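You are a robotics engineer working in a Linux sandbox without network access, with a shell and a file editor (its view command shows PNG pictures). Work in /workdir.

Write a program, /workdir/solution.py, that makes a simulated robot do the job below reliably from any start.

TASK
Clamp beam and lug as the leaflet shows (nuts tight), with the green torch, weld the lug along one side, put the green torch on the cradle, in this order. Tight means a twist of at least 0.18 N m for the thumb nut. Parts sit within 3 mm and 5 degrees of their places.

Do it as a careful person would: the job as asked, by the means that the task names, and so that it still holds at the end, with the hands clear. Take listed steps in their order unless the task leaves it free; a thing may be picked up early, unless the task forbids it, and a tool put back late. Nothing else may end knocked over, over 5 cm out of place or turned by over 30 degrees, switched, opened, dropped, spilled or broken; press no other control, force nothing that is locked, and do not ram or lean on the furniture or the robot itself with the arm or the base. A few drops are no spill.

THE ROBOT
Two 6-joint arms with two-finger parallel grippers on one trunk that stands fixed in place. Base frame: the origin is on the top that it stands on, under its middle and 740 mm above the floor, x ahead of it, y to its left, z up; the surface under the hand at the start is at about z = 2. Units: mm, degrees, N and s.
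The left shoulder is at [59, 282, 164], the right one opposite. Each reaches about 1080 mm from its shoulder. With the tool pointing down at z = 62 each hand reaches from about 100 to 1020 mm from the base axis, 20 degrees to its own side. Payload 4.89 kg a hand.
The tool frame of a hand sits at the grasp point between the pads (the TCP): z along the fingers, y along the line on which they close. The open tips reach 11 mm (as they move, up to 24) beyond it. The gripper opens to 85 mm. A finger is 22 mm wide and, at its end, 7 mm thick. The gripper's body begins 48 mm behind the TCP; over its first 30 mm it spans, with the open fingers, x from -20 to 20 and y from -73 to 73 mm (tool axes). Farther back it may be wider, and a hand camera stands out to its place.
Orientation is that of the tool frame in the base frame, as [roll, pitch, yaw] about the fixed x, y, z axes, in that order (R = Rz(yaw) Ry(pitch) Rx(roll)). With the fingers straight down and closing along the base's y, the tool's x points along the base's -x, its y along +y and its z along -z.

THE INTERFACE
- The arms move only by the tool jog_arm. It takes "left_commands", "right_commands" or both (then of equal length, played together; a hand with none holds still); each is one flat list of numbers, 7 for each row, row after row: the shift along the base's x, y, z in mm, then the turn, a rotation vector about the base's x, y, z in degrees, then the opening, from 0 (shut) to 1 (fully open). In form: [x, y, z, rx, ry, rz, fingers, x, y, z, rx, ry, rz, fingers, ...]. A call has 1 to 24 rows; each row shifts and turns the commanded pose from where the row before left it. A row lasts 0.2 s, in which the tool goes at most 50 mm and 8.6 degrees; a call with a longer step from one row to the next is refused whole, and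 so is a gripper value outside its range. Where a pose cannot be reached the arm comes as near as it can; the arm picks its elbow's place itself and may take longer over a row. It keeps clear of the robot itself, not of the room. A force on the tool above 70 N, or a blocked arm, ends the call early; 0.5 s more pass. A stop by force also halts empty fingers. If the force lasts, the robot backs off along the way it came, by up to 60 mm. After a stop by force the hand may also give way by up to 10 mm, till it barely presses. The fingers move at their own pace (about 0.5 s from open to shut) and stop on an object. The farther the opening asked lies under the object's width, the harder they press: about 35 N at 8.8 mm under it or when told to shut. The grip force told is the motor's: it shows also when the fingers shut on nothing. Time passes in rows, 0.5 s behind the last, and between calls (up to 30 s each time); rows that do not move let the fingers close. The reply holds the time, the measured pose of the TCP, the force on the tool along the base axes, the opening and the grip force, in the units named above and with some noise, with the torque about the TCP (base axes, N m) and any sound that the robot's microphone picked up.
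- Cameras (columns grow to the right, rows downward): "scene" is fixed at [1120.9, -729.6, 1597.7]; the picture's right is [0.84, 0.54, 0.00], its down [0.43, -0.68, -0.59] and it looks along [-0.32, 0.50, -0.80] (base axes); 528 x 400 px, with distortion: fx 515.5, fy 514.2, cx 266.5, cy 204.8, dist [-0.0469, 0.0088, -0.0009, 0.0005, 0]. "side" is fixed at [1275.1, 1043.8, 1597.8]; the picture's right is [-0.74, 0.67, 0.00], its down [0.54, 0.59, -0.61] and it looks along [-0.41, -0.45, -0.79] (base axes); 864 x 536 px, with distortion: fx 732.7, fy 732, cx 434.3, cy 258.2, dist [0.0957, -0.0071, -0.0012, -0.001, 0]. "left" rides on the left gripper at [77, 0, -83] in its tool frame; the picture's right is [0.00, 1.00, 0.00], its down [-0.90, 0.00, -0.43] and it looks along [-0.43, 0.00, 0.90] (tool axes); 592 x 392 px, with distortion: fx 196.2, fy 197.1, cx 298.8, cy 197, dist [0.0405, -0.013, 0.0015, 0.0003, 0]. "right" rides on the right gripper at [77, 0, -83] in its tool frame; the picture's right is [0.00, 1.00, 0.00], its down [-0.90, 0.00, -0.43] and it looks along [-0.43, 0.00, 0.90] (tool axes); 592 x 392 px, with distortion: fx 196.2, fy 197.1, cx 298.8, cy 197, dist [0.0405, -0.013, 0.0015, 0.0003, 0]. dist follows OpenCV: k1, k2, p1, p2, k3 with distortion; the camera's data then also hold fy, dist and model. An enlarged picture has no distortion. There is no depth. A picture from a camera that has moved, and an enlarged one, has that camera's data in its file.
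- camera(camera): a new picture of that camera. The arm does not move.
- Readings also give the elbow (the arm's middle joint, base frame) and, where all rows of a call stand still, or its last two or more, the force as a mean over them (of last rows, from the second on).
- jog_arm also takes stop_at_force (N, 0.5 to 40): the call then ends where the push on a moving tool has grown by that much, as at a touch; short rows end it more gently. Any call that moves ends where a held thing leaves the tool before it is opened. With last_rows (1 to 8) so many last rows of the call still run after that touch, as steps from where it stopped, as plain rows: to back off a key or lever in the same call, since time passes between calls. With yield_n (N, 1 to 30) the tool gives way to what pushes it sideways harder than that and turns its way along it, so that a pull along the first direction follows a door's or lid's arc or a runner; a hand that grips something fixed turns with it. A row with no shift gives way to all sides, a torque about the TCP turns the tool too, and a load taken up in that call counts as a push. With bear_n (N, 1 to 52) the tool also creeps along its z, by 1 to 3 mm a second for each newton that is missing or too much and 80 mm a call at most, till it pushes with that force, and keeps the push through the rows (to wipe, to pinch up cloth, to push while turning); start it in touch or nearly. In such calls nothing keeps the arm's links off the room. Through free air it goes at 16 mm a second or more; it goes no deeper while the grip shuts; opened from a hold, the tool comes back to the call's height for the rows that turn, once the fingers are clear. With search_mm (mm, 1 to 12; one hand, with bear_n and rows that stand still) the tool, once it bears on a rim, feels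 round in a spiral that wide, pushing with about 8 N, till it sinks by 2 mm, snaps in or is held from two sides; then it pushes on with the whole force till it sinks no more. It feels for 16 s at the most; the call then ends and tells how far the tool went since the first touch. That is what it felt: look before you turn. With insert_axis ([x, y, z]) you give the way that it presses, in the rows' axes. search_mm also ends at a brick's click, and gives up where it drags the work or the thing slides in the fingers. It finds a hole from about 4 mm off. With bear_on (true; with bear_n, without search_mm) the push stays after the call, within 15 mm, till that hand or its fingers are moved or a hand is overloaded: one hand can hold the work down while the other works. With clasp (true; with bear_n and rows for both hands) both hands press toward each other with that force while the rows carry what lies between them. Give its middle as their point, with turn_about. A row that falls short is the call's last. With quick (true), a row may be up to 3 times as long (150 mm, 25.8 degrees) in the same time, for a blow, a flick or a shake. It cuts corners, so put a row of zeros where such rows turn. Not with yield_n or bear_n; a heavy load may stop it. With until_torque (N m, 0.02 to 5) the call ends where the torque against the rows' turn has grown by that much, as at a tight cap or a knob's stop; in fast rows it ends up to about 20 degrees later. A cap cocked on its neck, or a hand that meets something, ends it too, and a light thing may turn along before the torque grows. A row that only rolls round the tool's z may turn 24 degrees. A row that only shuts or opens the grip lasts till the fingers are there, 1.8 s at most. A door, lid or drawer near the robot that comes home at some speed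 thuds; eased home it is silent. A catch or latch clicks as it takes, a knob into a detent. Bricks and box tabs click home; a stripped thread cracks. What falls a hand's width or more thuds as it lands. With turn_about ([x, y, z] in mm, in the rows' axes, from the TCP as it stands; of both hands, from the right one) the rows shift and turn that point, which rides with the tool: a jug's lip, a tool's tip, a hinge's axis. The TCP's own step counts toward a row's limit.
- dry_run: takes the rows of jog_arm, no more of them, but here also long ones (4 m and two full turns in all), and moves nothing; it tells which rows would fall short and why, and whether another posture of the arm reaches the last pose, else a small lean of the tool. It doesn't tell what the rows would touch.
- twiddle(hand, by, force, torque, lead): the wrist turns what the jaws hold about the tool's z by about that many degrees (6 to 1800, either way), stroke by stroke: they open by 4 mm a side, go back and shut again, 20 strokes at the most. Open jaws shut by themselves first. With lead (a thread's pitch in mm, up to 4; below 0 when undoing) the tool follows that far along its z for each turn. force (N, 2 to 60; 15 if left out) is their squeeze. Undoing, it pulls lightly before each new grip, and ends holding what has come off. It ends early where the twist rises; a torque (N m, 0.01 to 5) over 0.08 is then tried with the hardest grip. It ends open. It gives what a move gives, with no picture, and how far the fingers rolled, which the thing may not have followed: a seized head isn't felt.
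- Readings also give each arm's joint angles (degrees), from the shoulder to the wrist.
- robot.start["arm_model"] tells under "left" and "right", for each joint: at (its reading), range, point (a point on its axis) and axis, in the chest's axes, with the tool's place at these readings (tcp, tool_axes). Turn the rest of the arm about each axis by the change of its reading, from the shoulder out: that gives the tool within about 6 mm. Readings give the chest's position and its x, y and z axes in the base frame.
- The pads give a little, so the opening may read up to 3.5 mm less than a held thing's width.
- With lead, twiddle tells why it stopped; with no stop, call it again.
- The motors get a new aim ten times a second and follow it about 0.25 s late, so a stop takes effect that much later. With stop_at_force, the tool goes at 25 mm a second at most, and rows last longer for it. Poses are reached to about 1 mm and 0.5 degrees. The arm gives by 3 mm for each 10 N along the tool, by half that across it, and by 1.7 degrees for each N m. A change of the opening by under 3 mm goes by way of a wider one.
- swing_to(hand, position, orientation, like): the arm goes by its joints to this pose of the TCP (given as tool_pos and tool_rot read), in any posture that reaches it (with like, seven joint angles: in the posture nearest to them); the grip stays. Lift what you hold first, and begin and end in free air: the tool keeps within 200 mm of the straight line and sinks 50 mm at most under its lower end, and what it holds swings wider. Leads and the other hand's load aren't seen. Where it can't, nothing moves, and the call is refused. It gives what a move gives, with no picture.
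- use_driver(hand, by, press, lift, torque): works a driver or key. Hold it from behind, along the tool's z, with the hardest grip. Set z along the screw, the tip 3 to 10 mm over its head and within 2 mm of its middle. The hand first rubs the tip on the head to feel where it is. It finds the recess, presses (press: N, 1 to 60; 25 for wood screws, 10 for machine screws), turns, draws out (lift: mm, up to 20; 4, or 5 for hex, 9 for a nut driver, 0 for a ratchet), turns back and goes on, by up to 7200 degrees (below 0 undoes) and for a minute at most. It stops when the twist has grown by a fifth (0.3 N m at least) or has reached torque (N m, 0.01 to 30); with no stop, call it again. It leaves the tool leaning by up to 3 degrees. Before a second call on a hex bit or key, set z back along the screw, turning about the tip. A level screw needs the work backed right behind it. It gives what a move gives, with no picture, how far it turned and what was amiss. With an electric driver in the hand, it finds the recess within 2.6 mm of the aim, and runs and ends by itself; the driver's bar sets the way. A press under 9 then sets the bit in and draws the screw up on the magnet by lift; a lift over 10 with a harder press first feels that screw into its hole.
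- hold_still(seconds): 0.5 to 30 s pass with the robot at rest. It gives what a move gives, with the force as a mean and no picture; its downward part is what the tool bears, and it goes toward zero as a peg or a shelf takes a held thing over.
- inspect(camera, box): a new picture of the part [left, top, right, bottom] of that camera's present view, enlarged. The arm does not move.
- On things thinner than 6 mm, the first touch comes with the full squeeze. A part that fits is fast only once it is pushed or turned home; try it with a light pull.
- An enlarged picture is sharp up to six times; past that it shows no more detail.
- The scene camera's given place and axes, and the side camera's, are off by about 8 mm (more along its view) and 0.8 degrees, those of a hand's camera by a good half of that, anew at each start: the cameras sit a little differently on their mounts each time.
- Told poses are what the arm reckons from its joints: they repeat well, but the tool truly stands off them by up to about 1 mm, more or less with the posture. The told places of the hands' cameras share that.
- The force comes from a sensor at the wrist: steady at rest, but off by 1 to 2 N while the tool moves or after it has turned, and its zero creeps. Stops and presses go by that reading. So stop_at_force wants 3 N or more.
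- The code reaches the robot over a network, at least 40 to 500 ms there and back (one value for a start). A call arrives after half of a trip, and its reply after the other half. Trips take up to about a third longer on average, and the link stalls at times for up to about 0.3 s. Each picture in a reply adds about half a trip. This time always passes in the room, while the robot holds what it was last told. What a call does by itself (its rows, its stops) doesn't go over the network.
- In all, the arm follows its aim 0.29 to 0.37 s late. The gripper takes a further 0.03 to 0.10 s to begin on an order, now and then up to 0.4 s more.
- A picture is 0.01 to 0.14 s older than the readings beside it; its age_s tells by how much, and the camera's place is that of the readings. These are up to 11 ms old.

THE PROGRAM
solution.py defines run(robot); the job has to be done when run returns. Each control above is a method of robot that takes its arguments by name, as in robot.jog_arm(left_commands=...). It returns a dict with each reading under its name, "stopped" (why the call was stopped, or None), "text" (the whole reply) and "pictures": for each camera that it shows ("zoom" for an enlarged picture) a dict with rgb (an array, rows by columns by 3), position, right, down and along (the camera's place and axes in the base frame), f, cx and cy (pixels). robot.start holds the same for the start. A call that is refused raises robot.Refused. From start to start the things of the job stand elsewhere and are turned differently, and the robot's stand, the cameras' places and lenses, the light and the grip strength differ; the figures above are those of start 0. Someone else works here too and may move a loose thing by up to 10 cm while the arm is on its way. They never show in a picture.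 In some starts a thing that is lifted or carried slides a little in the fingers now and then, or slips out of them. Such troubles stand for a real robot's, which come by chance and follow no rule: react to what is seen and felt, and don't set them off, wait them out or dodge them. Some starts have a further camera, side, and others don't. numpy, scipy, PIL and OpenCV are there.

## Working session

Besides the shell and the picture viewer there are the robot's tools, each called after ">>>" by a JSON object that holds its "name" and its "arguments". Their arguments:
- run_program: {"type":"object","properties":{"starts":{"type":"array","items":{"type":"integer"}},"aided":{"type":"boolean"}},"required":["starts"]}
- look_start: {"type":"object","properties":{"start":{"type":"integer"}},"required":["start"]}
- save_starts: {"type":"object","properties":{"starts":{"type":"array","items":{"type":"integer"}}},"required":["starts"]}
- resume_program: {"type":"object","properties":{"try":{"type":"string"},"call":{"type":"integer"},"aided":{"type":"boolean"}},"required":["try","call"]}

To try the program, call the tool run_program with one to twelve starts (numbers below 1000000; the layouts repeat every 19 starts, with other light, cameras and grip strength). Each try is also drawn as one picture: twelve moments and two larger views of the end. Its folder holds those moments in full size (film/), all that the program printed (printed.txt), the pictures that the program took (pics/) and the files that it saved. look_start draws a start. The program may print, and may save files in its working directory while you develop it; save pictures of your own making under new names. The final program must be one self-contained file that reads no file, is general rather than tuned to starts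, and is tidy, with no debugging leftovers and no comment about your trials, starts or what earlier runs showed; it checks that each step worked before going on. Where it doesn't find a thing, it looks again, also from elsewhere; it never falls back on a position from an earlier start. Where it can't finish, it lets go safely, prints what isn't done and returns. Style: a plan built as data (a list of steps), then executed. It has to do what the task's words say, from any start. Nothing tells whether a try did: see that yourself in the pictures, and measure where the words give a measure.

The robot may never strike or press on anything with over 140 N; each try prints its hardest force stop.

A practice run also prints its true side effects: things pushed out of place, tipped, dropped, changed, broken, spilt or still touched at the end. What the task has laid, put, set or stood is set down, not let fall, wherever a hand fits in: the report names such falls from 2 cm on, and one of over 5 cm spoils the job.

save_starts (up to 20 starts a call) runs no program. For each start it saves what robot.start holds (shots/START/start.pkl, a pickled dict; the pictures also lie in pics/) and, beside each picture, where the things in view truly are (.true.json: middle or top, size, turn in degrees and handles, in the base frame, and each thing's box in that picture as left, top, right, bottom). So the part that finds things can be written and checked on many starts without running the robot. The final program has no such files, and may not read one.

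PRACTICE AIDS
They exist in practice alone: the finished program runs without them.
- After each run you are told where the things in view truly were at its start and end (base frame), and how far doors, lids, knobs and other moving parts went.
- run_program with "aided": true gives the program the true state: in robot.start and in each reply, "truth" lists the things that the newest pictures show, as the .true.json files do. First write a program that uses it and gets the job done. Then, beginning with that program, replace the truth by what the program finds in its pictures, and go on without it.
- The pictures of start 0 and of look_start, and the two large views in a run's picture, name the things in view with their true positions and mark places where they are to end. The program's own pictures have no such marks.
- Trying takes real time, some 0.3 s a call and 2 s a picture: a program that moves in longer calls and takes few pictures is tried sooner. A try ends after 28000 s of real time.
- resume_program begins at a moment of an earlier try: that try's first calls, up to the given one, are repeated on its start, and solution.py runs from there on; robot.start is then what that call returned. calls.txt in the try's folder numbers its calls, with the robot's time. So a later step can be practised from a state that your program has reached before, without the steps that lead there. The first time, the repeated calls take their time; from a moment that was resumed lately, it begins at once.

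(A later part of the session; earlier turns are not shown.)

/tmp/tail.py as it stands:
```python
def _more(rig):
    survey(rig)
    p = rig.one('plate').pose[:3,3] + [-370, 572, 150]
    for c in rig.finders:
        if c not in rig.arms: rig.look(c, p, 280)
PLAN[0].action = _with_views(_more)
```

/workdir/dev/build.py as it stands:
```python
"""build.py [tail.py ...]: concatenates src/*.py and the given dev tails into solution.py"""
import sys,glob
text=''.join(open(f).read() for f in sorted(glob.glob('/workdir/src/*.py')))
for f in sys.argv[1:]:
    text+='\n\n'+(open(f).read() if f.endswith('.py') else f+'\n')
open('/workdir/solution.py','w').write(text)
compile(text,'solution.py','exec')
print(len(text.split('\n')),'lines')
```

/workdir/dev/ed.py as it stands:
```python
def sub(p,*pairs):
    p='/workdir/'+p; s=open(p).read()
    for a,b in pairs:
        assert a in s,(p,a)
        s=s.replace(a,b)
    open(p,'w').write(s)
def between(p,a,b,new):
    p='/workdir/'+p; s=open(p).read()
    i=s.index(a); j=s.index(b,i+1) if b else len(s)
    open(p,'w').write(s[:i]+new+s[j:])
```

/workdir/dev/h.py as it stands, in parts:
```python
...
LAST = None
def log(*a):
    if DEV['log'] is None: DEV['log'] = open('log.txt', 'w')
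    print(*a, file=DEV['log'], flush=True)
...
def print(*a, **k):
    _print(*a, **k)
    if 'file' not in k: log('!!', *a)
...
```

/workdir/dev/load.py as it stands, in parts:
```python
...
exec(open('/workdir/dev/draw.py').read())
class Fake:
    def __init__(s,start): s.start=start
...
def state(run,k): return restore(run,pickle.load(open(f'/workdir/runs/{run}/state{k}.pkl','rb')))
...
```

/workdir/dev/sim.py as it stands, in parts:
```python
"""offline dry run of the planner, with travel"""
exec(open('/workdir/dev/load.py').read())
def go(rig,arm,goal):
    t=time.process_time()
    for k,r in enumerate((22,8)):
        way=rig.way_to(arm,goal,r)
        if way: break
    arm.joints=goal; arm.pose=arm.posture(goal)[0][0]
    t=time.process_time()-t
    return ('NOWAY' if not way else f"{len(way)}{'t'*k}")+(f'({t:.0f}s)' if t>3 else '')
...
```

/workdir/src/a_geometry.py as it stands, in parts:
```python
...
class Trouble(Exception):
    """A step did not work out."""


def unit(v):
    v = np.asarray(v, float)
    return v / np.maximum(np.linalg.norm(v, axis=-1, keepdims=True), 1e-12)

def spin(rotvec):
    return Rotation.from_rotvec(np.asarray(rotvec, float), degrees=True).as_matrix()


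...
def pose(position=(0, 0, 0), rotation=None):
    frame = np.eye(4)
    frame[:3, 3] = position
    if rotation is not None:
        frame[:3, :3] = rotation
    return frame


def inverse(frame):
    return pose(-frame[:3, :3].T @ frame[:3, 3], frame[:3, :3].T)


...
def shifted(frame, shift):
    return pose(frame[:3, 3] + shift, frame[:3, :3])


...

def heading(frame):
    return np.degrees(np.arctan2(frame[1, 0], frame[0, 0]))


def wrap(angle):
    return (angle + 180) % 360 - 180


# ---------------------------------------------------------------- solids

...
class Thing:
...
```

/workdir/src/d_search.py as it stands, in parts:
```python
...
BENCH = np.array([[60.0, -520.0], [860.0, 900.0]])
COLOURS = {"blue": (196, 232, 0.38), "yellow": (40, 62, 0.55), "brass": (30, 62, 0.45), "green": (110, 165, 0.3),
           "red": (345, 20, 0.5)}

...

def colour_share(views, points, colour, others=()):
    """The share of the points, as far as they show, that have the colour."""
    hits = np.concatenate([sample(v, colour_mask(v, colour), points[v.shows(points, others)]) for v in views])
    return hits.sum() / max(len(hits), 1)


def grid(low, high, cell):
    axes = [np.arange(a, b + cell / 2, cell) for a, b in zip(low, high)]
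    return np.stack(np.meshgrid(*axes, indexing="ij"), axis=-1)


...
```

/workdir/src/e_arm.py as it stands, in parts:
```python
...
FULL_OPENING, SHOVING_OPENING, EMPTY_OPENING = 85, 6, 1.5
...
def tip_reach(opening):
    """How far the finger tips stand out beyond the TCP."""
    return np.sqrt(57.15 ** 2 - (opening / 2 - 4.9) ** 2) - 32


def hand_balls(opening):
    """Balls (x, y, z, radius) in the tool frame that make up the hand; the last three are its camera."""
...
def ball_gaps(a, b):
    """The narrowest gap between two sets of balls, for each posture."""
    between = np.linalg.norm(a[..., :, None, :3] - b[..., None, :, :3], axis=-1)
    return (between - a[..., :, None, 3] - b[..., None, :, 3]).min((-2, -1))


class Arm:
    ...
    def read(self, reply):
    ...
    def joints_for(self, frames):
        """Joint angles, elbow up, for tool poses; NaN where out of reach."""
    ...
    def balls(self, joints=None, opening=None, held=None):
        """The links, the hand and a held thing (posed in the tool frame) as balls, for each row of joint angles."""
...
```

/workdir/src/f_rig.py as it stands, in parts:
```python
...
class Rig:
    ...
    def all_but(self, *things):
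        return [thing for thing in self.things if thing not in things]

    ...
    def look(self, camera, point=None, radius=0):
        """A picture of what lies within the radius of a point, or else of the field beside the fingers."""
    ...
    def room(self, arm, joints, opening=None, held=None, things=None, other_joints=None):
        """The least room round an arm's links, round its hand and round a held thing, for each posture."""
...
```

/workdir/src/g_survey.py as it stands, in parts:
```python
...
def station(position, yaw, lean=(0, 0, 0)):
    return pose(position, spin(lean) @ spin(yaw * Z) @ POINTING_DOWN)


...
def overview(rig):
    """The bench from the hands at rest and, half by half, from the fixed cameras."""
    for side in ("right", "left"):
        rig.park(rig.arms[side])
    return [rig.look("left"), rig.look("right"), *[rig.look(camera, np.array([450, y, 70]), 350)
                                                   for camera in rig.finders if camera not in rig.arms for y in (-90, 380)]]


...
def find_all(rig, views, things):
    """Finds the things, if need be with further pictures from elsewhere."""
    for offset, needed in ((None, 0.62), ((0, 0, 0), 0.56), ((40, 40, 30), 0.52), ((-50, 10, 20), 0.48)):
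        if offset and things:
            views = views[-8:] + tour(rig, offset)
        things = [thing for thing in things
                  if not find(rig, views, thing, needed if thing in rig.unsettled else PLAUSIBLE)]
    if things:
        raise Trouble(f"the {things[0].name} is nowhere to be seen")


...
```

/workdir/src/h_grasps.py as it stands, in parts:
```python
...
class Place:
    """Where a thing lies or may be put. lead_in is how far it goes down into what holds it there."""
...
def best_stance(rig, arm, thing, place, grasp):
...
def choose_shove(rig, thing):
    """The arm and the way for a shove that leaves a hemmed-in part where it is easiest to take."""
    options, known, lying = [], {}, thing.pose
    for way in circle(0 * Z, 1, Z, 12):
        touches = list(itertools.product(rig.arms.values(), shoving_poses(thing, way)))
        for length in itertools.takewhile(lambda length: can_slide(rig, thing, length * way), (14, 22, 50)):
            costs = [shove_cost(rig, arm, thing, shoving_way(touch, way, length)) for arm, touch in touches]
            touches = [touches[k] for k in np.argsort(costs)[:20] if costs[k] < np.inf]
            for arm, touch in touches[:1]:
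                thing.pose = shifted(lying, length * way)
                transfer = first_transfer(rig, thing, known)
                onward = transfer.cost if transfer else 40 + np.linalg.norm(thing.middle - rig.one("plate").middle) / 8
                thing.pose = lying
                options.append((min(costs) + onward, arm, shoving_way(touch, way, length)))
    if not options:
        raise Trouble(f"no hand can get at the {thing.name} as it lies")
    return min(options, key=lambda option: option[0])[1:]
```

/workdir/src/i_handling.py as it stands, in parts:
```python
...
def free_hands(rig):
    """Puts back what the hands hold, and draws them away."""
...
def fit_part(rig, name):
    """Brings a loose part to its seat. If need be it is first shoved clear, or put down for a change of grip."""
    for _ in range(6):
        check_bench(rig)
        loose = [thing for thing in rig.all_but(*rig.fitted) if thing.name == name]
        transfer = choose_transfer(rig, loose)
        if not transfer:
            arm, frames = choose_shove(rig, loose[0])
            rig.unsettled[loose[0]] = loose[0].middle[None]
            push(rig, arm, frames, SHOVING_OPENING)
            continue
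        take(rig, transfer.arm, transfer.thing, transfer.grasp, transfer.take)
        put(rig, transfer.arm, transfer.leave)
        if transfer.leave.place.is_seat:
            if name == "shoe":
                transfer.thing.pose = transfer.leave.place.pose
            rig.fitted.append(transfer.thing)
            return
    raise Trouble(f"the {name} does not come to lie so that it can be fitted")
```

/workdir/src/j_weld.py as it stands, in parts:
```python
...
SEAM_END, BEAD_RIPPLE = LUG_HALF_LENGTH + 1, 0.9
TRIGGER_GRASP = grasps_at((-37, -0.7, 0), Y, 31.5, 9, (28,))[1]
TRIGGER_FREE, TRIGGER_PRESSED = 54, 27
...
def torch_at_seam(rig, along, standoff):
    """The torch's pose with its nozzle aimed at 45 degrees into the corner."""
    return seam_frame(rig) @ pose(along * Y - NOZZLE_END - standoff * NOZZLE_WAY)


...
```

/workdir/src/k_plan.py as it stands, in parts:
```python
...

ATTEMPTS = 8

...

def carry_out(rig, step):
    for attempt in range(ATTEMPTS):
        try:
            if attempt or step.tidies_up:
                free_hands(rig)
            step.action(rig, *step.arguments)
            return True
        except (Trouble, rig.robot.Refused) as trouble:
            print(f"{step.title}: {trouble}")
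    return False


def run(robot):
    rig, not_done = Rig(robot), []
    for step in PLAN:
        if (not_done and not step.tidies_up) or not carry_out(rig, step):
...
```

```bash
cd /workdir/runs; grep -n -B14 'slipped' 018_start61/log.txt | cut -c1-220; grep -h -B4 'slipped out' 0*/log.txt | grep -v '^--' | grep -v set_fingers | cut -c1-200 | head -90
```

```text
62- B8 leaflet 0.73/1100 beam 0.69/1629 shoe 0.69/1601 shoe 0.73/1873 strap 0.71/2017 strap 0.69/1426 nut 0.86/442 nut 0.88/311 lug 0.67/631 torch 0.65/1557 card 0.85/913
63- PLAN shoe [671. -70.  60.] left w30  to [489.9  50.2  42. ] h90.0 t0.0 cost 0.3 (0.2 0.1) lean 4 0 1s
64-  83 155.8s take/set_fingers l [318.5 276.6 448.4] e[-0.3 -0.3 -0.3] F[3.1 -3.1 2.5] T[0.52 0.47 0.07] o48.5 g0.1
65-  84 160.3s take/travel l [680.8 -81.6 157.2] e[0.1 -0.2 -0.1] F[6.8 -7.1 5.5] T[1.12 0.89 -0.02] o48.5 g0.0
66- M9 shoe True [665.8 -64.   13.5] h105.7 t4.0 moved [-0.03 -0.03 -0.17] [ 0.07  0.07 -0.14] sc 0.83/341 ri 0.80/309 le 0.88/333
67-  89 164.8s take/move l [680.8 -81.6 157.1] e[-0.0 0.0 0.0] F[6.6 -6.6 5.5] T[1.05 0.85 0.0] o48.5 g0.1
68-  91 170.9s take/feel_to l [675.9 -82.0 86.9] e[-0.0 -0.5 -0.3] F[0.0 -0.3 0.6] T[0.03 -0.03 -0.03] o48.5 g0.0
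69-  92 172.2s take/set_fingers l [675.8 -82.2 87.3] e[-0.1 -0.6 0.1] F[0.4 1.3 0.8] T[0.09 -0.09 -0.06] o30.0 g36.0
70-  93 175.3s take/move l [675.1 -82.9 141.4] e[-0.7 -0.7 -0.9] F[0.0 -0.3 -3.9] T[0.02 -0.06 -0.04] o30.0 g36.1
71-  94 176.6s measure/measure l [675.1 -82.9 141.3] e[0.0 0.0 0.0] F[-0.1 -0.7 -4.1] T[0.06 -0.07 -0.05] o30.0 g36.0
72- M10 shoe True [664.4 -65.1  68.1] h105.6 t4.1 moved [-0.94  0.52  0.48] [-0.05  0.23  0.02] sc 0.81/211 ri 0.83/240 le 0.82/221
73-  98 180.4s lower/travel l [609.7 -40.7 192.0] e[119.3 -72.1 32.3] F[-0.8 -0.3 0.3] T[0.02 -0.11 -0.03] o0.0 g28.4 heard: thud stopped in row 7 (left hand): the held thing left the tool; the commanded pose is now the 
74-  99 181.5s check_hold/set_fingers l [610.3 -41.2 191.7] e[0.6 -0.5 -0.3] F[0.1 -0.1 -0.1] T[0.03 0.02 -0.03] o0.0 g28.3
75-  100 182.7s check_hold/set_fingers l [610.3 -41.2 191.6] e[0.5 -0.4 -0.4] F[-0.3 -0.2 -0.3] T[0.05 -0.04 -0.03] o5.9 g0.0
76:!! stand the second shoe in its ringed holes: the shoe slipped out of the fingers
  169 307.3s take/move l [685.8 86.9 202.2] F[0.2 0.1 -12.0] T[-0.04 0.03 -0.02] o46.0 g42.8 left joints allow a turn about the tool's z of: [110.0, -240.0]
 M18 beam True [685.3  87.5 113.1] h97.3 t0.5 moved [-0.24  0.95 -6.91] [-0.08  0.25 -0.22] sc 0.80/268 ri 0.80/179 le 0.73/104 si 0.81/285
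  175 315.1s lower/travel l [500.7 145.0 257.1] F[-0.2 0.3 0.1] T[-0.05 -0.04 0.0] o0.0 g31.4 left joints allow a turn about the tool's z of: [100.0, -240.0] heard: thud stopped in row 11 (left hand):
!! lay the beam into the shoes: the beam slipped out of the fingers
  127 240.1s take/move l [686.2 87.8 143.5] e[-0.2 0.1 -0.3] F[0.4 0.6 0.2] T[-0.07 0.04 -0.02] o64.4 g0.1
  128 245.2s take/feel_to l [686.2 87.5 73.8] e[-0.1 -0.1 -0.0] F[-0.2 -0.1 0.2] T[0.03 -0.03 0.0] o64.4 g0.1
  130 252.4s take/move l [686.5 87.9 190.6] e[0.8 0.3 -3.4] F[-0.9 -0.5 0.3] T[0.08 -0.13 0.0] o0.0 g31.6 stopped in row 20 (left hand): the held thing left the tool; the commanded pose is now the mea
!! lay the beam into the shoes: the beam slipped out of the fingers
  88 179.2s take/move r [609.8 -121.8 137.6] e[-0.6 0.3 -1.3] F[0.0 -0.2 -4.2] T[0.05 0.0 -0.02] o30.1 g26.1
  89 180.5s measure/measure r [609.9 -121.8 137.6] e[0.0 0.0 0.0] F[0.0 -0.1 -4.0] T[0.04 0.0 -0.01] o30.1 g25.6
 M10 shoe True [ 610.3 -140.2   64.5] h-90.1 t0.3 moved [ 0.08 -0.38  1.13] [ 0.26  0.12 -0.11] sc 0.75/280 ri 0.71/322 le 0.79/258 si 0.81/329
  94 185.6s lower/travel r [604.9 18.5 193.8] e[115.0 -250.0 34.8] F[0.2 0.1 -0.2] T[-0.02 0.03 0.01] o0.0 g21.0 stopped in row 10 (right hand): the held thing left the tool; the commanded pose is now
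!! stand the second shoe in its ringed holes: the shoe slipped out of the fingers
  132 247.5s take/move l [601.6 -314.5 117.2] e[1.2 -0.4 -0.5] F[-0.4 -0.1 -4.7] T[0.13 -0.08 -0.01] o9.9 g36.6
  133 248.6s measure/measure l [601.5 -314.5 117.2] e[0.0 0.0 0.0] F[-0.3 0.4 -4.6] T[0.06 -0.07 -0.02] o9.9 g37.1
 M16 shoe True [ 606.5 -311.2   87.2] h-68.2 t90.2 moved [-0.9  -1.    0.36] [ 0.05 -0.07 -0.15] sc 0.79/338 ri 0.70/91 le 0.85/221 si 0.79/350
  138 252.7s lower/travel l [681.0 -123.7 174.8] e[-0.2 -144.3 -25.2] F[1.2 0.7 1.2] T[-0.11 0.19 -0.02] o0.0 g29.9 stopped in row 10 (left hand): the held thing left the tool; the commanded pose is n
!! stand the second shoe in its ringed holes: the shoe slipped out of the fingers
  40 123.1s take/move l [706.3 7.9 106.3] e[-0.4 0.3 0.7] F[-0.5 -4.0 1.4] T[0.57 -0.06 0.02] o48.4 g0.0
  41 127.9s take/feel_to l [706.3 7.7 35.6] e[-0.4 0.2 0.0] F[0.2 -0.5 -0.1] T[0.1 0.05 0.0] o48.4 g0.0
  43 133.5s take/move l [706.0 7.8 87.3] e[-0.2 0.0 0.4] F[-0.2 -0.8 -0.5] T[0.11 0.0 0.02] o0.0 g25.2 stopped in row 10 (left hand): the held thing left the tool; the commanded pose is now the measur
!! stand the first shoe in its ringed holes: the shoe slipped out of the fingers
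  58 179.9s take/move l [699.5 -21.9 105.3] e[-0.2 0.1 -0.2] F[0.1 -1.1 -0.3] T[0.2 0.01 0.03] o48.4 g0.0
  59 184.7s take/feel_to l [700.3 -21.8 35.2] e[0.6 0.3 -0.3] F[-0.1 0.1 0.2] T[-0.03 -0.03 -0.02] o48.4 g0.1
  61 189.5s take/move l [700.8 -22.3 85.6] e[0.4 -0.5 -0.6] F[0.0 -0.3 -0.2] T[0.03 0.01 -0.03] o0.0 g22.2 stopped in row 10 (left hand): the held thing left the tool; the commanded pose is now the me
!! stand the first shoe in its ringed holes: the shoe slipped out of the fingers
  301 524.6s take/move l [382.1 -77.6 102.3] e[0.4 0.6 1.0] F[0.1 2.4 -1.0] T[-0.36 0.02 0.01] o59.2 g0.1
  302 529.5s take/feel_to l [381.7 -78.2 31.9] e[-0.3 0.3 0.6] F[-0.2 -0.2 -0.3] T[0.02 -0.04 0.02] o59.2 g0.0
  304 535.1s take/move l [381.7 -77.8 88.0] e[0.0 0.3 0.9] F[0.0 -0.2 -0.6] T[0.04 -0.01 -0.01] o0.0 g25.0 stopped in row 11 (left hand): the held thing left the tool; the commanded pose is now the me
!! put the first strap on its stud: the strap slipped out of the fingers
  436 982.2s take/move l [391.0 388.9 153.3] e[0.5 -0.3 0.6] F[3.4 2.2 0.2] T[-0.29 0.44 0.17] o24.4 g0.0
  437 987.2s take/feel_to l [390.8 407.1 84.5] e[0.4 -0.3 -0.6] F[0.4 -0.4 0.6] T[0.05 0.05 0.03] o24.4 g0.1
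  439 991.9s take/move l [390.3 407.2 135.6] e[-0.5 0.2 -4.0] F[-0.3 -1.4 0.4] T[0.19 -0.04 0.0] o0.0 g30.3 stopped in row 11 (left hand): the held thing left the tool; the commanded pose is now the m
!! set the lug into the forks: the lug slipped out of the fingers
  175 263.0s take/move l [672.8 170.7 143.9] e[-0.1 -0.6 -0.3] F[0.4 0.2 -1.2] T[0.02 0.13 -0.05] o64.4 g0.0
  176 267.8s take/feel_to l [673.4 171.7 73.6] e[0.5 0.5 -0.6] F[0.3 -0.6 -0.2] T[0.08 0.03 0.0] o64.4 g0.0
  178 272.5s take/move l [673.4 171.3 123.9] e[0.4 -0.1 -5.0] F[-0.4 -0.3 0.1] T[0.05 -0.06 -0.01] o0.0 g25.3 stopped in row 11 (left hand): the held thing left the tool; the commanded pose is now the
!! lay the beam into the shoes: the beam slipped out of the fingers
  398 620.7s take/move l [608.3 375.9 99.4] e[0.0 -0.1 -0.2] F[1.8 -5.3 -4.3] T[0.79 0.23 -0.01] o47.2 g0.1
  399 625.7s take/feel_to l [608.7 376.0 29.4] e[0.4 -0.0 -0.2] F[-0.2 0.3 0.0] T[-0.03 -0.03 0.0] o47.2 g0.1
  401 631.2s take/move l [608.5 376.1 83.7] e[-0.4 0.1 -0.8] F[-0.1 0.1 -0.5] T[-0.01 -0.03 -0.01] o0.0 g20.7 stopped in row 11 (left hand): the held thing left the tool; the commanded pose is now the
!! screw the first nut tight: the nut slipped out of the fingers
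  289 370.7s take/move l [668.8 272.3 143.9] e[-0.2 -0.0 -0.2] F[0.4 0.1 -0.7] T[0.0 0.03 0.0] o64.3 g0.1
  290 375.4s take/feel_to l [669.5 272.8 74.3] e[0.4 0.4 0.2] F[0.3 -0.2 0.7] T[0.04 0.06 0.02] o64.3 g0.0
  292 379.8s take/move l [669.8 272.7 118.6] e[0.6 0.0 -11.0] F[0.2 0.7 0.3] T[-0.1 0.02 -0.01] o0.0 g17.8 stopped in row 10 (left hand): the held thing left the tool; the commanded pose is now the me
!! lay the beam into the shoes: the beam slipped out of the fingers
  419 517.4s take/move l [582.1 -157.1 115.3] e[-0.4 0.3 -0.1] F[-3.2 -2.2 5.7] T[0.15 -0.48 -0.2] o59.5 g0.1
  420 522.1s take/feel_to l [578.8 -141.0 46.1] e[0.3 0.7 -1.2] F[1.1 0.6 0.9] T[-0.09 0.15 0.05] o59.5 g0.0
  422 525.8s take/move l [579.2 -141.5 89.8] e[0.5 -0.4 -11.5] F[0.4 0.5 0.5] T[-0.06 0.04 0.01] o0.0 g16.3 stopped in row 10 (left hand): the held thing left the tool; the commanded pose is now the m
!! put the second strap on its stud: the strap slipped out of the fingers
  566 944.1s take/move l [389.6 489.9 152.8] e[0.1 -0.4 -0.1] F[1.9 1.0 -3.2] T[0.01 0.26 0.11] o24.0 g0.1
  567 948.9s take/feel_to l [389.3 507.6 84.3] e[-0.1 -0.8 -0.9] F[0.2 -0.6 0.6] T[0.04 0.05 0.03] o24.0 g0.0
  569 953.2s take/move l [389.1 507.4 137.9] e[-0.4 -0.2 -1.4] F[0.4 -0.6 0.6] T[0.03 0.08 0.01] o0.0 g16.8 stopped in row 11 (left hand): the held thing left the tool; the commanded pose is now the m
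!! set the lug into the forks: the lug slipped out of the fingers
  620 1150.4s take/move l [389.1 389.6 153.0] e[0.2 -0.2 0.7] F[-0.5 -1.4 0.1] T[0.27 -0.17 0.0] o24.5 g0.1
  621 1155.2s take/feel_to l [388.5 407.6 84.0] e[-0.3 -0.1 -0.6] F[0.1 0.0 -0.2] T[0.02 0.02 0.01] o24.5 g0.0
  623 1159.3s take/move l [388.8 408.0 139.5] e[0.1 0.4 0.3] F[0.0 0.4 -0.3] T[-0.04 0.0 -0.01] o0.0 g31.1
!! set the lug into the forks: the lug slipped out of the fingers
  158 256.8s take/move l [675.6 78.3 143.8] e[-0.2 -0.1 -0.5] F[0.3 -0.4 -0.5] T[0.08 0.04 -0.01] o64.4 g0.0
  159 261.7s take/feel_to l [675.9 77.9 73.4] e[-0.0 -0.6 -0.9] F[0.4 0.2 0.8] T[-0.06 0.05 0.0] o64.4 g0.0
  161 266.4s take/move l [675.5 78.0 120.1] e[-0.3 -0.3 -9.2] F[0.0 -0.5 0.5] T[0.05 0.0 0.0] o0.0 g28.5 stopped in row 11 (left hand): the held thing left the tool; the commanded pose is now the meas
!! lay the beam into the shoes: the beam slipped out of the fingers
  181 287.9s take/move l [698.2 254.5 144.5] e[0.2 -0.0 0.1] F[0.4 0.1 -0.2] T[-0.02 0.06 0.0] o64.3 g0.2
  182 292.7s take/feel_to l [698.4 254.7 73.8] e[0.3 0.1 -0.6] F[-0.2 -0.1 0.2] T[0.03 -0.03 0.0] o64.3 g0.1
  184 298.5s take/move l [697.7 254.3 129.5] e[0.3 0.0 0.4] F[-0.1 -0.4 -0.1] T[0.08 -0.01 0.0] o0.0 g31.0 stopped in row 11 (left hand): the held thing left the tool; the commanded pose is now the me
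!! lay the beam into the shoes: the beam slipped out of the fingers
  419 821.7s take/move l [391.1 510.6 155.8] e[0.6 0.2 0.2] F[0.9 -0.4 0.8] T[0.06 -0.02 0.0] o24.4 g0.2
  420 826.5s take/feel_to l [390.4 510.3 85.5] e[-0.0 -0.1 -0.1] F[0.4 0.3 -0.2] T[-0.04 0.06 0.0] o24.4 g0.1
  422 831.0s take/move l [390.8 510.2 140.4] e[0.4 -0.1 -0.2] F[0.1 0.4 -1.1] T[-0.06 0.02 -0.02] o0.0 g32.3 stopped in row 11 (left hand): the held thing left the tool; the commanded pose is now the 
!! set the lug into the forks: the lug slipped out of the fingers
  85 151.1s take/move l [398.8 -176.8 105.5] e[0.2 0.2 -0.2] F[2.9 -0.4 0.1] T[0.33 0.14 -0.17] o39.7 g0.1
  86 155.8s take/feel_to l [398.9 -177.2 36.1] e[0.5 -0.1 0.4] F[-0.1 -1.0 0.0] T[0.15 -0.04 0.0] o39.7 g0.1
  88 160.1s take/move l [398.3 -176.9 89.3] e[-0.7 0.3 -1.8] F[0.5 -0.1 -0.3] T[0.03 0.07 0.0] o0.0 g16.9 stopped in row 11 (left hand): the held thing left the tool; the commanded pose is now the mea
!! stand the second shoe in its ringed holes: the shoe slipped out of the fingers
  287 398.3s take/move l [354.6 284.1 130.5] e[0.6 -0.3 -0.2] F[-1.9 -0.4 -0.9] T[-0.22 0.04 0.15] o40.3 g0.1
  288 403.0s take/feel_to l [354.5 291.0 60.0] e[0.8 0.0 -1.0] F[-0.3 0.0 -0.2] T[-0.01 -0.04 0.01] o40.3 g0.1
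  290 406.7s take/move l [354.4 291.5 92.8] e[-0.1 0.5 -22.3] F[0.0 0.2 -1.0] T[-0.03 -0.01 0.01] o0.0 g14.6 stopped in row 9 (left hand): the held thing left the tool; the commanded pose is now the m
!! put the second strap on its stud: the strap slipped out of the fingers
  312 435.8s take/move l [354.6 294.3 114.2] e[0.5 0.6 -0.9] F[-1.2 -0.1 -2.7] T[0.07 -0.16 -0.03] o22.0 g20.6
  313 436.9s measure/measure l [354.6 294.3 114.5] e[0.0 0.0 0.0] F[-1.3 -0.3 -2.4] T[0.09 -0.17 -0.03] o22.0 g20.6
 M38 strap True [355.9 216.3  66.8] h91.9 t9.6 moved [-0.84 -0.09  1.31] [0.09 0.07 0.17] sc 0.87/311 ri 0.89/283 le 0.91/268 si 0.87/284
  318 440.9s lower/travel l [370.5 286.5 252.3] e[-83.5 55.0 -32.5] F[-1.1 0.0 -0.1] T[0.01 -0.19 -0.02] o0.0 g17.3 stopped in row 10 (left hand): the held thing left the tool; the commanded pose is n
!! put the second strap on its stud: the strap slipped out of the fingers
  373 475.9s take/move l [288.4 145.3 100.9] e[-0.7 -0.3 -0.4] F[-0.4 -0.5 -0.2] T[0.08 -0.07 -0.02] o59.5 g0.1
  374 480.6s take/feel_to l [288.8 145.2 31.3] e[-0.6 -0.1 0.0] F[0.2 -0.3 0.1] T[0.05 0.03 -0.01] o59.5 g0.0
  376 484.7s take/move l [288.1 145.4 84.2] e[-0.8 0.2 -2.2] F[0.3 -0.3 -0.3] T[0.02 0.04 -0.01] o0.0 g20.4 stopped in row 11 (left hand): the held thing left the tool; the commanded pose is now the m
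!! put the first strap on its stud: the strap slipped out of the fingers
 M32 strap True [621.  -35.4  84.3] h-7.8 t23.6 moved [-0.22 -0.12 -0.71] [-0.13  0.08  0.51] sc 0.88/271 ri 0.73/150 le 0.83/169 si 0.90/297
  288 375.4s lower/travel l [581.2 28.1 211.0] e[1.5 -2.3 0.2] F[0.5 0.1 -0.6] T[0.0 0.08 0.05] o0.0 g12.4 heard: thud stopped in row 14 (left hand): the held thing left the tool; the commanded pose i
!! put the first strap on its stud: the strap slipped out of the fingers
```

```bash
cd /workdir; python - <<'EOF'
exec(open('dev/ed.py').read())
sub('src/a_geometry.py',('''    """A step did not work out."""
''','''    """A step did not work out."""


class DeadEnd(Trouble):
    """A step did not work out, and there is little hope in trying it again."""
'''),
('''def heading(frame):
    return np.degrees(np.arctan2(frame[1, 0], frame[0, 0]))


def wrap(angle):
    return (angle + 180) % 360 - 180


''',''))
sub('src/d_search.py',('''COLOURS = {"blue": (196, 232, 0.38), "yellow": (40, 62, 0.55), "brass": (30, 62, 0.45), "green": (110, 165, 0.3),
           "red": (345, 20, 0.5)}''','''COLOURS = {"blue": (196, 232, 0.38), "yellow": (40, 62, 0.55), "brass": (30, 62, 0.45), "red": (345, 20, 0.5)}'''))
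between('src/d_search.py','def colour_share','def grid','')
sub('src/g_survey.py',('raise Trouble(f"the {things[0].name} is nowhere','raise DeadEnd(f"the {things[0].name} is nowhere'))
sub('src/h_grasps.py',('raise Trouble(f"no hand can get at','raise DeadEnd(f"no hand can get at'))
sub('src/i_handling.py',('raise Trouble(f"the {name} does not come to lie','raise DeadEnd(f"the {name} does not come to lie'))
between('src/k_plan.py','def carry_out','def run','''def carry_out(rig, step):
    troubles = []
    while len(troubles) < ATTEMPTS and sum(isinstance(trouble, DeadEnd) for trouble in troubles) < DEAD_ENDS:
        try:
            if troubles or step.tidies_up:
                free_hands(rig)
            step.action(rig, *step.arguments)
            return True
        except (Trouble, rig.robot.Refused) as trouble:
            print(f"{step.title}: {trouble}")
            troubles.append(trouble)
    return False


''')
sub('src/k_plan.py',('ATTEMPTS = 8','ATTEMPTS, DEAD_ENDS = 8, 2'))
H='''def heading(frame): return np.degrees(np.arctan2(frame[1, 0], frame[0, 0]))
def wrap(angle): return (angle + 180) % 360 - 180
'''
sub('dev/h.py',("def log(*a):",H+"def log(*a):"))
sub('dev/load.py',("class Fake:",H+"class Fake:"))
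EOF
grep -n "green" src/*; python dev/build.py; awk 'length>120{print FILENAME": "FNR": "length}' src/*.py; python -m pyflakes solution.py 2>&1 | head; cat shots/0/pics/*scene*.true.json | python -c "
import json,sys
for t in json.load(sys.stdin)['things']: print(t['name'], t.get('centre',t.get('top')), t.get('size'))"
```

```text
2021 lines
src/b_models.py: 37: 122
src/b_models.py: 68: 123
src/d_search.py: 123: 122
src/e_arm.py: 24: 122
src/g_survey.py: 90: 124
src/h_grasps.py: 309: 121
python3.13: No module named pyflakes
beam shoe [377.0, 31.0, 30.0] [60.0, 68.0, 116.0]
forked strap [589.0, -181.0, 30.0] [114.0, 41.0, 58.0]
beam shoe [649.0, 154.0, 30.0] [60.0, 68.0, 116.0]
forked strap [667.0, -41.0, 30.0] [114.0, 41.0, 58.0]
narrow beam [673.0, 254.0, 40.0] [200.0, 46.0, 80.0]
lifting lug [390.0, 510.0, 49.0] [64.0, 6.0, 82.0]
thumb nut [655.0, 498.0, 9.0] [29.0, 29.0, 17.0]
thumb nut [572.0, 469.0, 9.0] [29.0, 29.0, 17.0]
green torch [553.0, 582.0, 63.0] [30.0, 259.0, 75.0]
cradle [553.0, 582.0, 69.0] [80.0, 300.0]
leaflet [214.0, -113.0, 133.0] [420.0, 193.0, 265.0]
green torch trigger [551.0, 602.0, 85.0] None
```

```bash
cd /workdir; cat shots/*/pics/*.true.json | grep -o '"name": "[^"]*"' | sort | uniq -c; ls shots | tr '\n' ' '; for l in b_models.py:37 b_models.py:68 d_search.py:123 e_arm.py:24 g_survey.py:90 h_grasps.py:309; do sed -n "${l#*:}p" src/${l%:*}; done
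```

```text
    152 "name": "beam shoe"
     16 "name": "bench welder switch"
     76 "name": "cradle"
    152 "name": "forked strap"
     56 "name": "green torch trigger"
     76 "name": "green torch"
     76 "name": "leaflet"
     76 "name": "lifting lug"
     76 "name": "narrow beam"
    152 "name": "thumb nut"
     40 "name": "weld card"
0 1 10 11 12 13 14 15 16 17 18 2 3 4 5 6 7 8 9      *cord([(100, 122, 14), (103, 144, 12), (125, 160, 5), (190, 172, 5), (290, 178, 5), (470, 167, 5)], 4.5)], spacing=8)
WELDER = Solid([np.vstack([prism(-145, 145, np.add(octagon(110, 140, 10), (0, 150))), box(-155, 155, -100, 100, 20, 280)]),
        alike = (np.linalg.norm(middles[left] - middles[k], axis=1) < 8) & (np.sum(turns[left] * turns[k], (1, 2)) > 2.95)
                   (x, pad + 21, tip - 50, 11), (x, pad / 2 + 40, tip / 2 - 61, 11), (x, 50 + pad / 5, -66 - pad / 2, 12),
                                                   for camera in rig.finders if camera not in rig.arms for y in (-90, 380)]]
        tool = station(thing.middle, side + roll, lean * spin(side * Z) @ Y) @ pose((4 - tip_reach(SHOVING_OPENING)) * Z)
```

```bash
cd /workdir; python - <<'EOF'
exec(open('dev/ed.py').read())
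sub('src/b_models.py',("(470, 167, 5)], 4.5)], spacing=8)","(470, 167, 5)], 4.5)],\n    spacing=8)"),
("(0, 150))), box(-155","(0, 150))),\n                           box(-155"))
sub('src/d_search.py',("""        alike = (np.linalg.norm(middles[left] - middles[k], axis=1) < 8) & (np.sum(turns[left] * turns[k], (1, 2)) > 2.95)
        left = left[~alike]
""","""        elsewhere = np.linalg.norm(middles[left] - middles[k], axis=1) >= 8
        left = left[elsewhere | (np.sum(turns[left] * turns[k], (1, 2)) <= 2.95)]
"""))
sub('src/e_arm.py',("""(x, pad / 2 + 40, tip / 2 - 61, 11), (x, 50 + pad / 5, -66 - pad / 2, 12),
                   (2 * x, pad / 2 + 11, tip / 2 - 61, 10), (2 * x, 6, -58, 10)]""","""(x, pad / 2 + 40, tip / 2 - 61, 11), (2 * x, 6, -58, 10),
                   (x, 50 + pad / 5, -66 - pad / 2, 12), (2 * x, pad / 2 + 11, tip / 2 - 61, 10)]"""))
sub('src/g_survey.py',("""    return [rig.look("left"), rig.look("right"), *[rig.look(camera, np.array([450, y, 70]), 350)
                                                   for camera in rig.finders if camera not in rig.arms for y in (-90, 380)]]
""","""    views = [rig.look("left"), rig.look("right")]
    return views + [rig.look(camera, np.array([450, y, 70]), 350)
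                    for camera in rig.finders if camera not in rig.arms for y in (-90, 380)]
"""))
sub('src/h_grasps.py',("""        tool = station(thing.middle, side + roll, lean * spin(side * Z) @ Y) @ pose((4 - tip_reach(SHOVING_OPENING)) * Z)
""","""        tips = station(thing.middle, side + roll, lean * spin(side * Z) @ Y)
        tool = tips @ pose((4 - tip_reach(SHOVING_OPENING)) * Z)
"""))
EOF
python dev/build.py dev/h.py; awk 'length>120{print FILENAME": "FNR": "length}' src/*.py; cat dev/layouts.txt | head -40; ls runs | grep -E '^01[0-4]' | tr '\n' ' '
```

```text
2169 lines
START 0 [653.6, 281.7, 272.0] [384.8, 53.0, 355.6] [0.1, 0.0, 163.9] ['scene', 'right', 'left', 'side']
    beam shoe (377.0, 31.0, 30.0) [60.0, 68.0, 116.0] -69.0 90 [0.0, 60.0] 
    beam shoe (649.0, 154.0, 30.0) [60.0, 68.0, 116.0] -83.0 90 [0.0, 60.0] 
    cradle (553.0, 582.0, 69.0) [80.0, 300.0] 115.0 None None 
    forked strap (589.0, -181.0, 30.0) [114.0, 41.0, 58.0] 104.0 23 [-19.0, 79.0] 
    forked strap (667.0, -41.0, 30.0) [114.0, 41.0, 58.0] 172.0 23 [-19.0, 79.0] 
    green torch (553.0, 582.0, 63.0) [30.0, 259.0, 75.0] 115.0 0 [25.0, 101.0] 
    green torch trigger (551.0, 602.0, 85.0) None None None None [0.42, -0.91, 0.0]
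    leaflet (214.0, -113.0, 133.0) [420.0, 193.0, 265.0] 87.0 0 [0.0, 265.0] 
    lifting lug (390.0, 510.0, 49.0) [64.0, 6.0, 82.0] 90.0 0 [8.0, 90.0] 
    narrow beam (673.0, 254.0, 40.0) [200.0, 46.0, 80.0] 107.0 0 [0.0, 80.0] 
    thumb nut (572.0, 469.0, 9.0) [29.0, 29.0, 17.0] 76.0 0 [0.0, 17.0] 
    thumb nut (655.0, 498.0, 9.0) [29.0, 29.0, 17.0] -53.0 0 [0.0, 17.0] 
START 1 [653.7, 281.8, 272.4] [474.2, -22.2, 282.1] [-0.0, -0.0, 164.1] ['scene', 'right', 'left', 'side']
    beam shoe (596.0, -191.0, 59.0) [60.0, 68.0, 116.0] 103.0 4 [-1.0, 119.0] 
    beam shoe (675.0, -179.0, 54.0) [60.0, 68.0, 116.0] -176.0 20 [-10.0, 119.0] 
    cradle (553.0, 582.0, 69.0) [80.0, 300.0] 115.0 None None 
    forked strap (376.0, 45.0, 24.0) [114.0, 41.0, 58.0] -29.0 10 [-14.0, 62.0] 
    forked strap (474.0, -102.0, 47.0) [114.0, 41.0, 58.0] -83.0 0 [18.0, 76.0] 
    green torch (553.0, 582.0, 63.0) [30.0, 259.0, 75.0] 115.0 0 [25.0, 101.0] 
    green torch trigger (551.0, 602.0, 85.0) None None None None [0.42, -0.91, 0.0]
    leaflet (173.0, -66.0, 133.0) [420.0, 193.0, 265.0] 85.0 0 [0.0, 265.0] 
    lifting lug (390.0, 510.0, 49.0) [64.0, 6.0, 82.0] 90.0 0 [8.0, 90.0] 
    narrow beam (644.0, 142.0, 40.0) [200.0, 46.0, 80.0] 108.0 0 [0.0, 80.0] 
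    thumb nut (683.0, 303.0, 9.0) [29.0, 29.0, 17.0] -129.0 0 [0.0, 17.0] 
    thumb nut (707.0, 404.0, 9.0) [29.0, 29.0, 17.0] 6.0 0 [0.0, 17.0] 
START 2 [288.4, 260.9, 323.7] [474.6, -12.5, 320.6] [0.1, -0.0, 164.0] ['scene', 'right', 'left', 'side']
    beam shoe (409.0, -149.0, 59.0) [60.0, 68.0, 116.0] 39.0 3 [-1.0, 120.0] 
    beam shoe (619.0, -331.0, 30.0) [60.0, 68.0, 116.0] -148.0 90 [0.0, 60.0] 
    bench welder switch (296.0, 682.0, 188.0) None None None None [-1.0, 0.0, 0.0]
    cradle (553.0, 482.0, 69.0) [80.0, 300.0] 115.0 None None 
    forked strap (365.0, 12.0, 24.0) [114.0, 41.0, 58.0] -88.0 10 [-14.0, 62.0] 
    forked strap (652.0, -63.0, 24.0) [114.0, 41.0, 58.0] -12.0 10 [-14.0, 62.0] 
    green torch (553.0, 482.0, 63.0) [30.0, 259.0, 75.0] 115.0 0 [25.0, 101.0] 
    green torch trigger (551.0, 502.0, 85.0) None None None None [0.42, -0.91, 0.0]
    leaflet (187.0, -142.0, 133.0) [420.0, 193.0, 265.0] 90.0 0 [0.0, 265.0] 
    lifting lug (390.0, 410.0, 49.0) [64.0, 6.0, 82.0] 90.0 0 [8.0, 90.0] 
    narrow beam (632.0, 192.0, 40.0) [200.0, 46.0, 80.0] 90.0 0 [0.0, 80.0] 
    thumb nut (650.0, 351.0, 9.0) [29.0, 29.0, 17.0] -50.0 0 [0.0, 17.0] 
    thumb nut (711.0, 336.0, 9.0) [29.0, 29.0, 17.0] 136.0 0 [0.0, 17.0] 
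010_start4 011_start6 012_start6 013_start38 013_start39 013_start40 013_start41 013_start43 013_start45 013_start46 013_start48 013_start49 013_start50 013_start51 013_start52 014_start38 014_start4 014_start40 014_start45 014_start46 014_start48 014_start49 014_start50 014_start53 014_start54 014_start55 014_start56 
```

```bash
cd /workdir; cat > /tmp/p10.py <<'EOF'
exec(open('/workdir/dev/sim.py').read().split("if __name__")[0])
for run in sys.argv[1:]:
    rig=state(run,9)
    rig.things=[t for t in rig.things if t.name!='welder']+[Thing('welder',WELDER,rig.one('earth lead').pose@WELDER_ON_LEAD)]
    arm,torch,g=rig.arms['left'],rig.one('torch'),KINDS['torch'].grasps[0]
    st=best_stance(rig,arm,torch,Place(torch.pose,20),g); tool=torch.pose@g.pose
    w=[go(rig,arm,arm.joints_for(tool@APPROACH)[0])]
    arm.held,arm.grip,arm.opening=torch,inverse(g.pose),g.width; arm.joints=arm.joints_for(shifted(tool,st.lift))[0]
    w.append(go(rig,arm,arm.joints_for(torch_at_seam(rig,SEAM_END,STAND_BACK)@g.pose)[0]))
    torch.pose=torch_at_seam(rig,-SEAM_END,STANDOFF); arm.joints=arm.joints_for(torch.pose@g.pose)[0]
    h=rig.arms['right']; h.opening=54
    w.append(go(rig,h,h.joints_for(shifted(torch.pose@TRIGGER_GRASP.pose,50*Z))[0]))
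    h.joints=h.joints_for(torch.pose@TRIGGER_GRASP.pose)[0]
    print(run,round(st.cost,2),w,ball_gaps(arm.balls(),h.balls()).round(1),rig.room(h,h.joints,54,None,rig.all_but(torch)).round().T,flush=True)
EOF
timeout 300 python /tmp/p10.py 014_start38 014_start40 014_start46 018_start58
```

```text
014_start38 0.57 ['2', '4', '3'] [0.3] [[-18.  17.  40.]]
014_start40 1.03 ['2', '3', '3'] [0.3] [[-18.  17.  40.]]Traceback (most recent call last):
  File "/tmp/p10.py", line 3, in <module>
    rig=state(run,9)
  File "<string>", line 62, in state
FileNotFoundError: [Errno 2] No such file or directory: '/workdir/runs/014_start46/state9.pkl'
```

```bash
cd /workdir; cat >> /tmp/p10.py <<'EOF'
    A,B=arm.balls()[0],h.balls()[0]; D=np.linalg.norm(A[:,None,:3]-B[None,:,:3],axis=2)-A[:,None,3]-B[None,:,3]
    hb=hand_balls(30); hc=hand_balls(54)
    for k in np.argsort(D,axis=None)[:6]:
        i,j=np.unravel_index(k,D.shape); print(round(D[i,j],1),i-35,hb[i-35].round() if 0<=i-35<len(hb) else '',j-35,hc[j-35].round() if j>=35 else '')
EOF
timeout 300 python /tmp/p10.py 018_start58
```

```text
018_start58 0.33 ['2', '4', '3'] [0.3] [[-18.  17.  40.]]
0.3 82 [ 83.  -9. -96.  28.] 72 [-48. -12. -89.   6.]
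0.4 81 [ 83.   9. -96.  28.] 74 [-48.  12. -89.   6.]
2.1 81 [ 83.   9. -96.  28.] 70 [ -32.    0. -102.   22.]
2.4 82 [ 83.  -9. -96.  28.] 70 [ -32.    0. -102.   22.]
5.8 81 [ 83.   9. -96.  28.] 72 [-48. -12. -89.   6.]
6.5 82 [ 83.  -9. -96.  28.] 74 [-48.  12. -89.   6.]
```

```bash
cd /workdir; grep -n "TRIGGER_GRASP =" /tmp/src_v014/j_weld.py; grep -n -A2 '"torch": Kind' /tmp/src_v014/h_grasps.py; sed -i 's/^for run in sys.argv\[1:\]:/for run,L in itertools.product(sys.argv[1:],(28,31,34,37)):\n    TRIGGER_GRASP = grasps_at((-37, -0.7, 0), Y, 31.5, 9, (L,))[1]/; s/\[:6\]:/[:1]:/' /tmp/p10.py; echo "    print(h.joints.round(), arm.joints.round())" >> /tmp/p10.py; timeout 300 python /tmp/p10.py 018_start58 014_start38;  sh dev/lg.sh 018_start58 9 10 200 | tail -32
```

```text
7:TRIGGER_GRASP = grasps_at((-37, -0.7, 0), Y, 31.5, 9, (27,))[1]
126:    "torch": Kind(
127-        grasps_at((-88, 0, 0), Y, 30.2, 14, (-29,), 0, True)[1:]
128-        + grasps_at((-75, 0, 0), Y, 30.2, 10, either_way(0, 20, 40), 0.5, True)
018_start58 0.33 ['2', '4', '3'] [0.3] [[-18.  17.  40.]]
0.3 82 [ 83.  -9. -96.  28.] 72 [-48. -12. -89.   6.]
[ 48.  53.  41. 114. 110.  45.] [ 0. 37. 58. 69. 90.  0.]
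018_start58 0.33 ['2', '4', '3'] [5.8] [[-12.  11.  40.]]
5.8 82 [ 83.  -9. -96.  28.] 72 [-48. -12. -89.   6.]
[ 49.  52.  44. 118. 113.  44.] [ 0. 37. 58. 69. 90.  0.]
018_start58 0.33 ['2', '4', '3'] [11.5] [[-5.  4. 40.]]
11.5 82 [ 83.  -9. -96.  28.] 72 [-48. -12. -89.   6.]
[ 49.  52.  47. 122. 115.  44.] [ 0. 37. 58. 69. 90.  0.]
018_start58 0.33 ['2', '4', '3'] [17.3] [[ 1. -2. 40.]]
17.3 82 [ 83.  -9. -96.  28.] 72 [-48. -12. -89.   6.]
[ 50.  51.  49. 126. 117.  44.] [ 0. 37. 58. 69. 90.  0.]
014_start38 0.57 ['2', '4', '3'] [0.3] [[-18.  17.  40.]]
0.3 82 [ 83.  -9. -96.  28.] 72 [-48. -12. -89.   6.]
[ 48.  53.  41. 114. 110.  44.] [ 0. 37. 59. 69. 90.  0.]
014_start38 0.57 ['2', '4', '3'] [5.8] [[-12.  10.  40.]]
5.8 82 [ 83.  -9. -96.  28.] 72 [-48. -12. -89.   6.]
[ 49.  52.  44. 118. 113.  44.] [ 0. 37. 59. 69. 90.  0.]
014_start38 0.57 ['2', '4', '3'] [11.5] [[-5.  4. 40.]]
11.5 82 [ 83.  -9. -96.  28.] 72 [-48. -12. -89.   6.]
[ 49.  52.  47. 122. 115.  44.] [ 0. 37. 59. 69. 90.  0.]
014_start38 0.57 ['2', '4', '3'] [17.3] [[ 1. -2. 40.]]
17.3 82 [ 83.  -9. -96.  28.] 72 [-48. -12. -89.   6.]
[ 50.  51.  49. 126. 117.  43.] [ 0. 37. 59. 69. 90.  0.]
  590 1117.8s lay_bead/move l [709.2 215.3 224.1] e[0.5 0.1 -0.1] F[0.6 0.6 -4.6] T[-0.03 -0.04 0.02] o30.0 g42.0
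  591 1119.3s weld/travel l [709.2 215.3 224.1] e[0.5 0.1 -0.1] F[0.5 0.9 -5.0] T[-0.07 -0.04 0.04] o30.0 g42.3
  592 1120.5s measure/measure l [709.2 215.3 224.1] e[0.0 0.0 0.0] F[0.4 1.0 -5.0] T[-0.1 -0.04 0.06] o30.0 g41.6
 M75 torch True [617.6 215.  216.4] h179.9 t0.1 moved [ 0.45 -0.63  1.11] [-0.02  0.09  0.04] sc 0.72/304 ri 0.54/355 le 0.74/246 si 0.57/78
 SEAM76 []
STEP 10 put the torch on its cradle (call 600, 1260s)
  601 1130.5s lower/travel l [608.7 608.6 145.6] e[-0.3 0.1 0.0] F[0.6 0.8 -3.9] T[0.05 -0.18 0.04] o30.0 g42.3
  602 1131.7s measure/measure l [608.8 608.4 145.6] e[0.0 0.0 0.0] F[0.1 1.0 -4.0] T[0.03 -0.23 0.06] o30.0 g41.7
 M77 torch True [525.3 569.5 136. ] h-155.1 t0.4 moved [-0.62  0.09 -1.42] [-0.39 -0.34 -0.22] sc 0.59/373 le 0.77/248
  605 1135.0s line_up/move l [609.3 608.8 121.8] e[-0.3 0.4 0.0] F[0.9 1.1 -3.8] T[0.03 -0.17 0.05] o30.0 g41.5
  606 1136.2s measure/measure l [609.3 608.8 121.9] e[0.0 0.0 0.0] F[0.9 1.0 -4.0] T[0.03 -0.17 0.05] o30.0 g42.2
 M78 torch True [525.7 569.8 112.4] h-155.0 t0.4 moved [-0.1   0.09 -0.19] [ 0.07 -0.04 -0.02] sc 0.57/378 le 0.76/250
  609 1139.1s lower/move l [609.4 608.1 118.8] e[-0.3 -0.3 -0.1] F[0.9 1.4 -3.6] T[0.01 -0.19 0.07] o30.0 g41.5
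  610 1140.3s lower/feel_to l [609.4 608.1 118.8] e[0.0 0.0 0.0] F[0.5 1.4 -3.4] T[0.0 -0.26 0.08] o30.0 g41.5
  611 1145.2s lower/feel_to l [610.0 609.0 93.4] e[0.3 0.6 2.0] F[0.4 -0.4 -1.1] T[0.11 -0.07 -0.05] o30.0 g41.8
  612 1146.6s let_go/set_fingers l [609.2 608.6 91.4] e[-0.5 0.1 -0.3] F[1.0 -0.6 -0.2] T[0.07 0.13 -0.08] o85.2 g0.1
  613 1149.3s let_go/withdraw l [638.5 621.2 156.3] e[0.2 -0.8 0.2] F[0.3 -0.8 -0.1] T[0.08 0.06 -0.07] o85.2 g0.1
 M79 torch True [526.  569.7  84.4] h-155.0 t0.2 moved [-0.36 -0.33  0.02] [-0.28 -0.08  0.07] sc 0.60/429 le 0.78/327
STEP 11 leave the card and the leaflet where they stood (call 616, 1291s)
  617 1155.8s park/travel l [318.6 276.3 449.1] e[-0.4 -0.7 0.6] F[1.2 -1.3 -0.5] T[0.21 0.14 -0.06] o85.2 g0.0
 find leaflet True 6 views [172.9 -66.4   0. ] h-4.7 t0.0 0.68/1209 0s
  624 1159.2s push/set_fingers l [318.8 276.4 449.0] e[-0.2 -0.5 0.4] F[1.1 -1.3 -0.6] T[0.22 0.14 -0.05] o85.2 g0.1
  625 1161.9s push/travel l [311.0 360.8 162.5] e[-0.4 0.1 0.0] F[0.0 -0.3 -0.6] T[0.02 0.08 -0.06] o85.2 g0.0
  627 1167.0s push/feel_to l [311.8 360.7 113.7] e[0.4 0.0 1.2] F[-0.3 0.3 1.0] T[0.01 -0.13 0.04] o85.2 g0.1
  628 1170.8s push/feel_to l [311.6 360.9 64.1] e[0.1 0.2 1.4] F[0.9 -1.0 -0.1] T[0.1 0.12 -0.09] o85.2 g0.0
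  630 1174.1s push/feel_to l [299.7 358.5 63.6] e[0.1 -0.1 1.1] F[0.1 0.4 -0.5] T[-0.05 0.04 0.01] o85.2 g0.1
  632 1180.4s push/feel_to l [240.7 330.1 63.6] e[-0.7 0.3 1.1] F[0.7 -0.1 -0.6] T[-0.01 0.12 0.0] o85.2 g0.1
  633 1183.9s push/withdraw l [255.4 330.2 163.7] e[-0.1 -0.0 0.1] F[-0.3 -0.2 -0.6] T[0.0 0.03 -0.03] o85.2 g0.0
  634 1186.6s park/travel l [318.7 276.7 449.8] e[-0.3 -0.3 1.3] F[1.0 -0.5 -0.2] T[0.09 0.14 -0.03] o85.2 g0.1
 find card True 6 views [198.1 338.8   0. ] h0.0 t0.0 0.80/846 1s
STEP 12 take the hands away (call 640, 1326s)
END call 640 1326s
```

```bash
cd /workdir; sed -i 's/Y, 31.5, 9, (28,))\[1\]/Y, 31.5, 9, (30,))[1]/' src/j_weld.py; python dev/build.py dev/h.py; rm -rf /tmp/src_v020; cp -r src /tmp/src_v020; df -h /workdir | tail -1
```

```text
2169 lines
/dev/vda        252G  9.0G   73G  12% /
```

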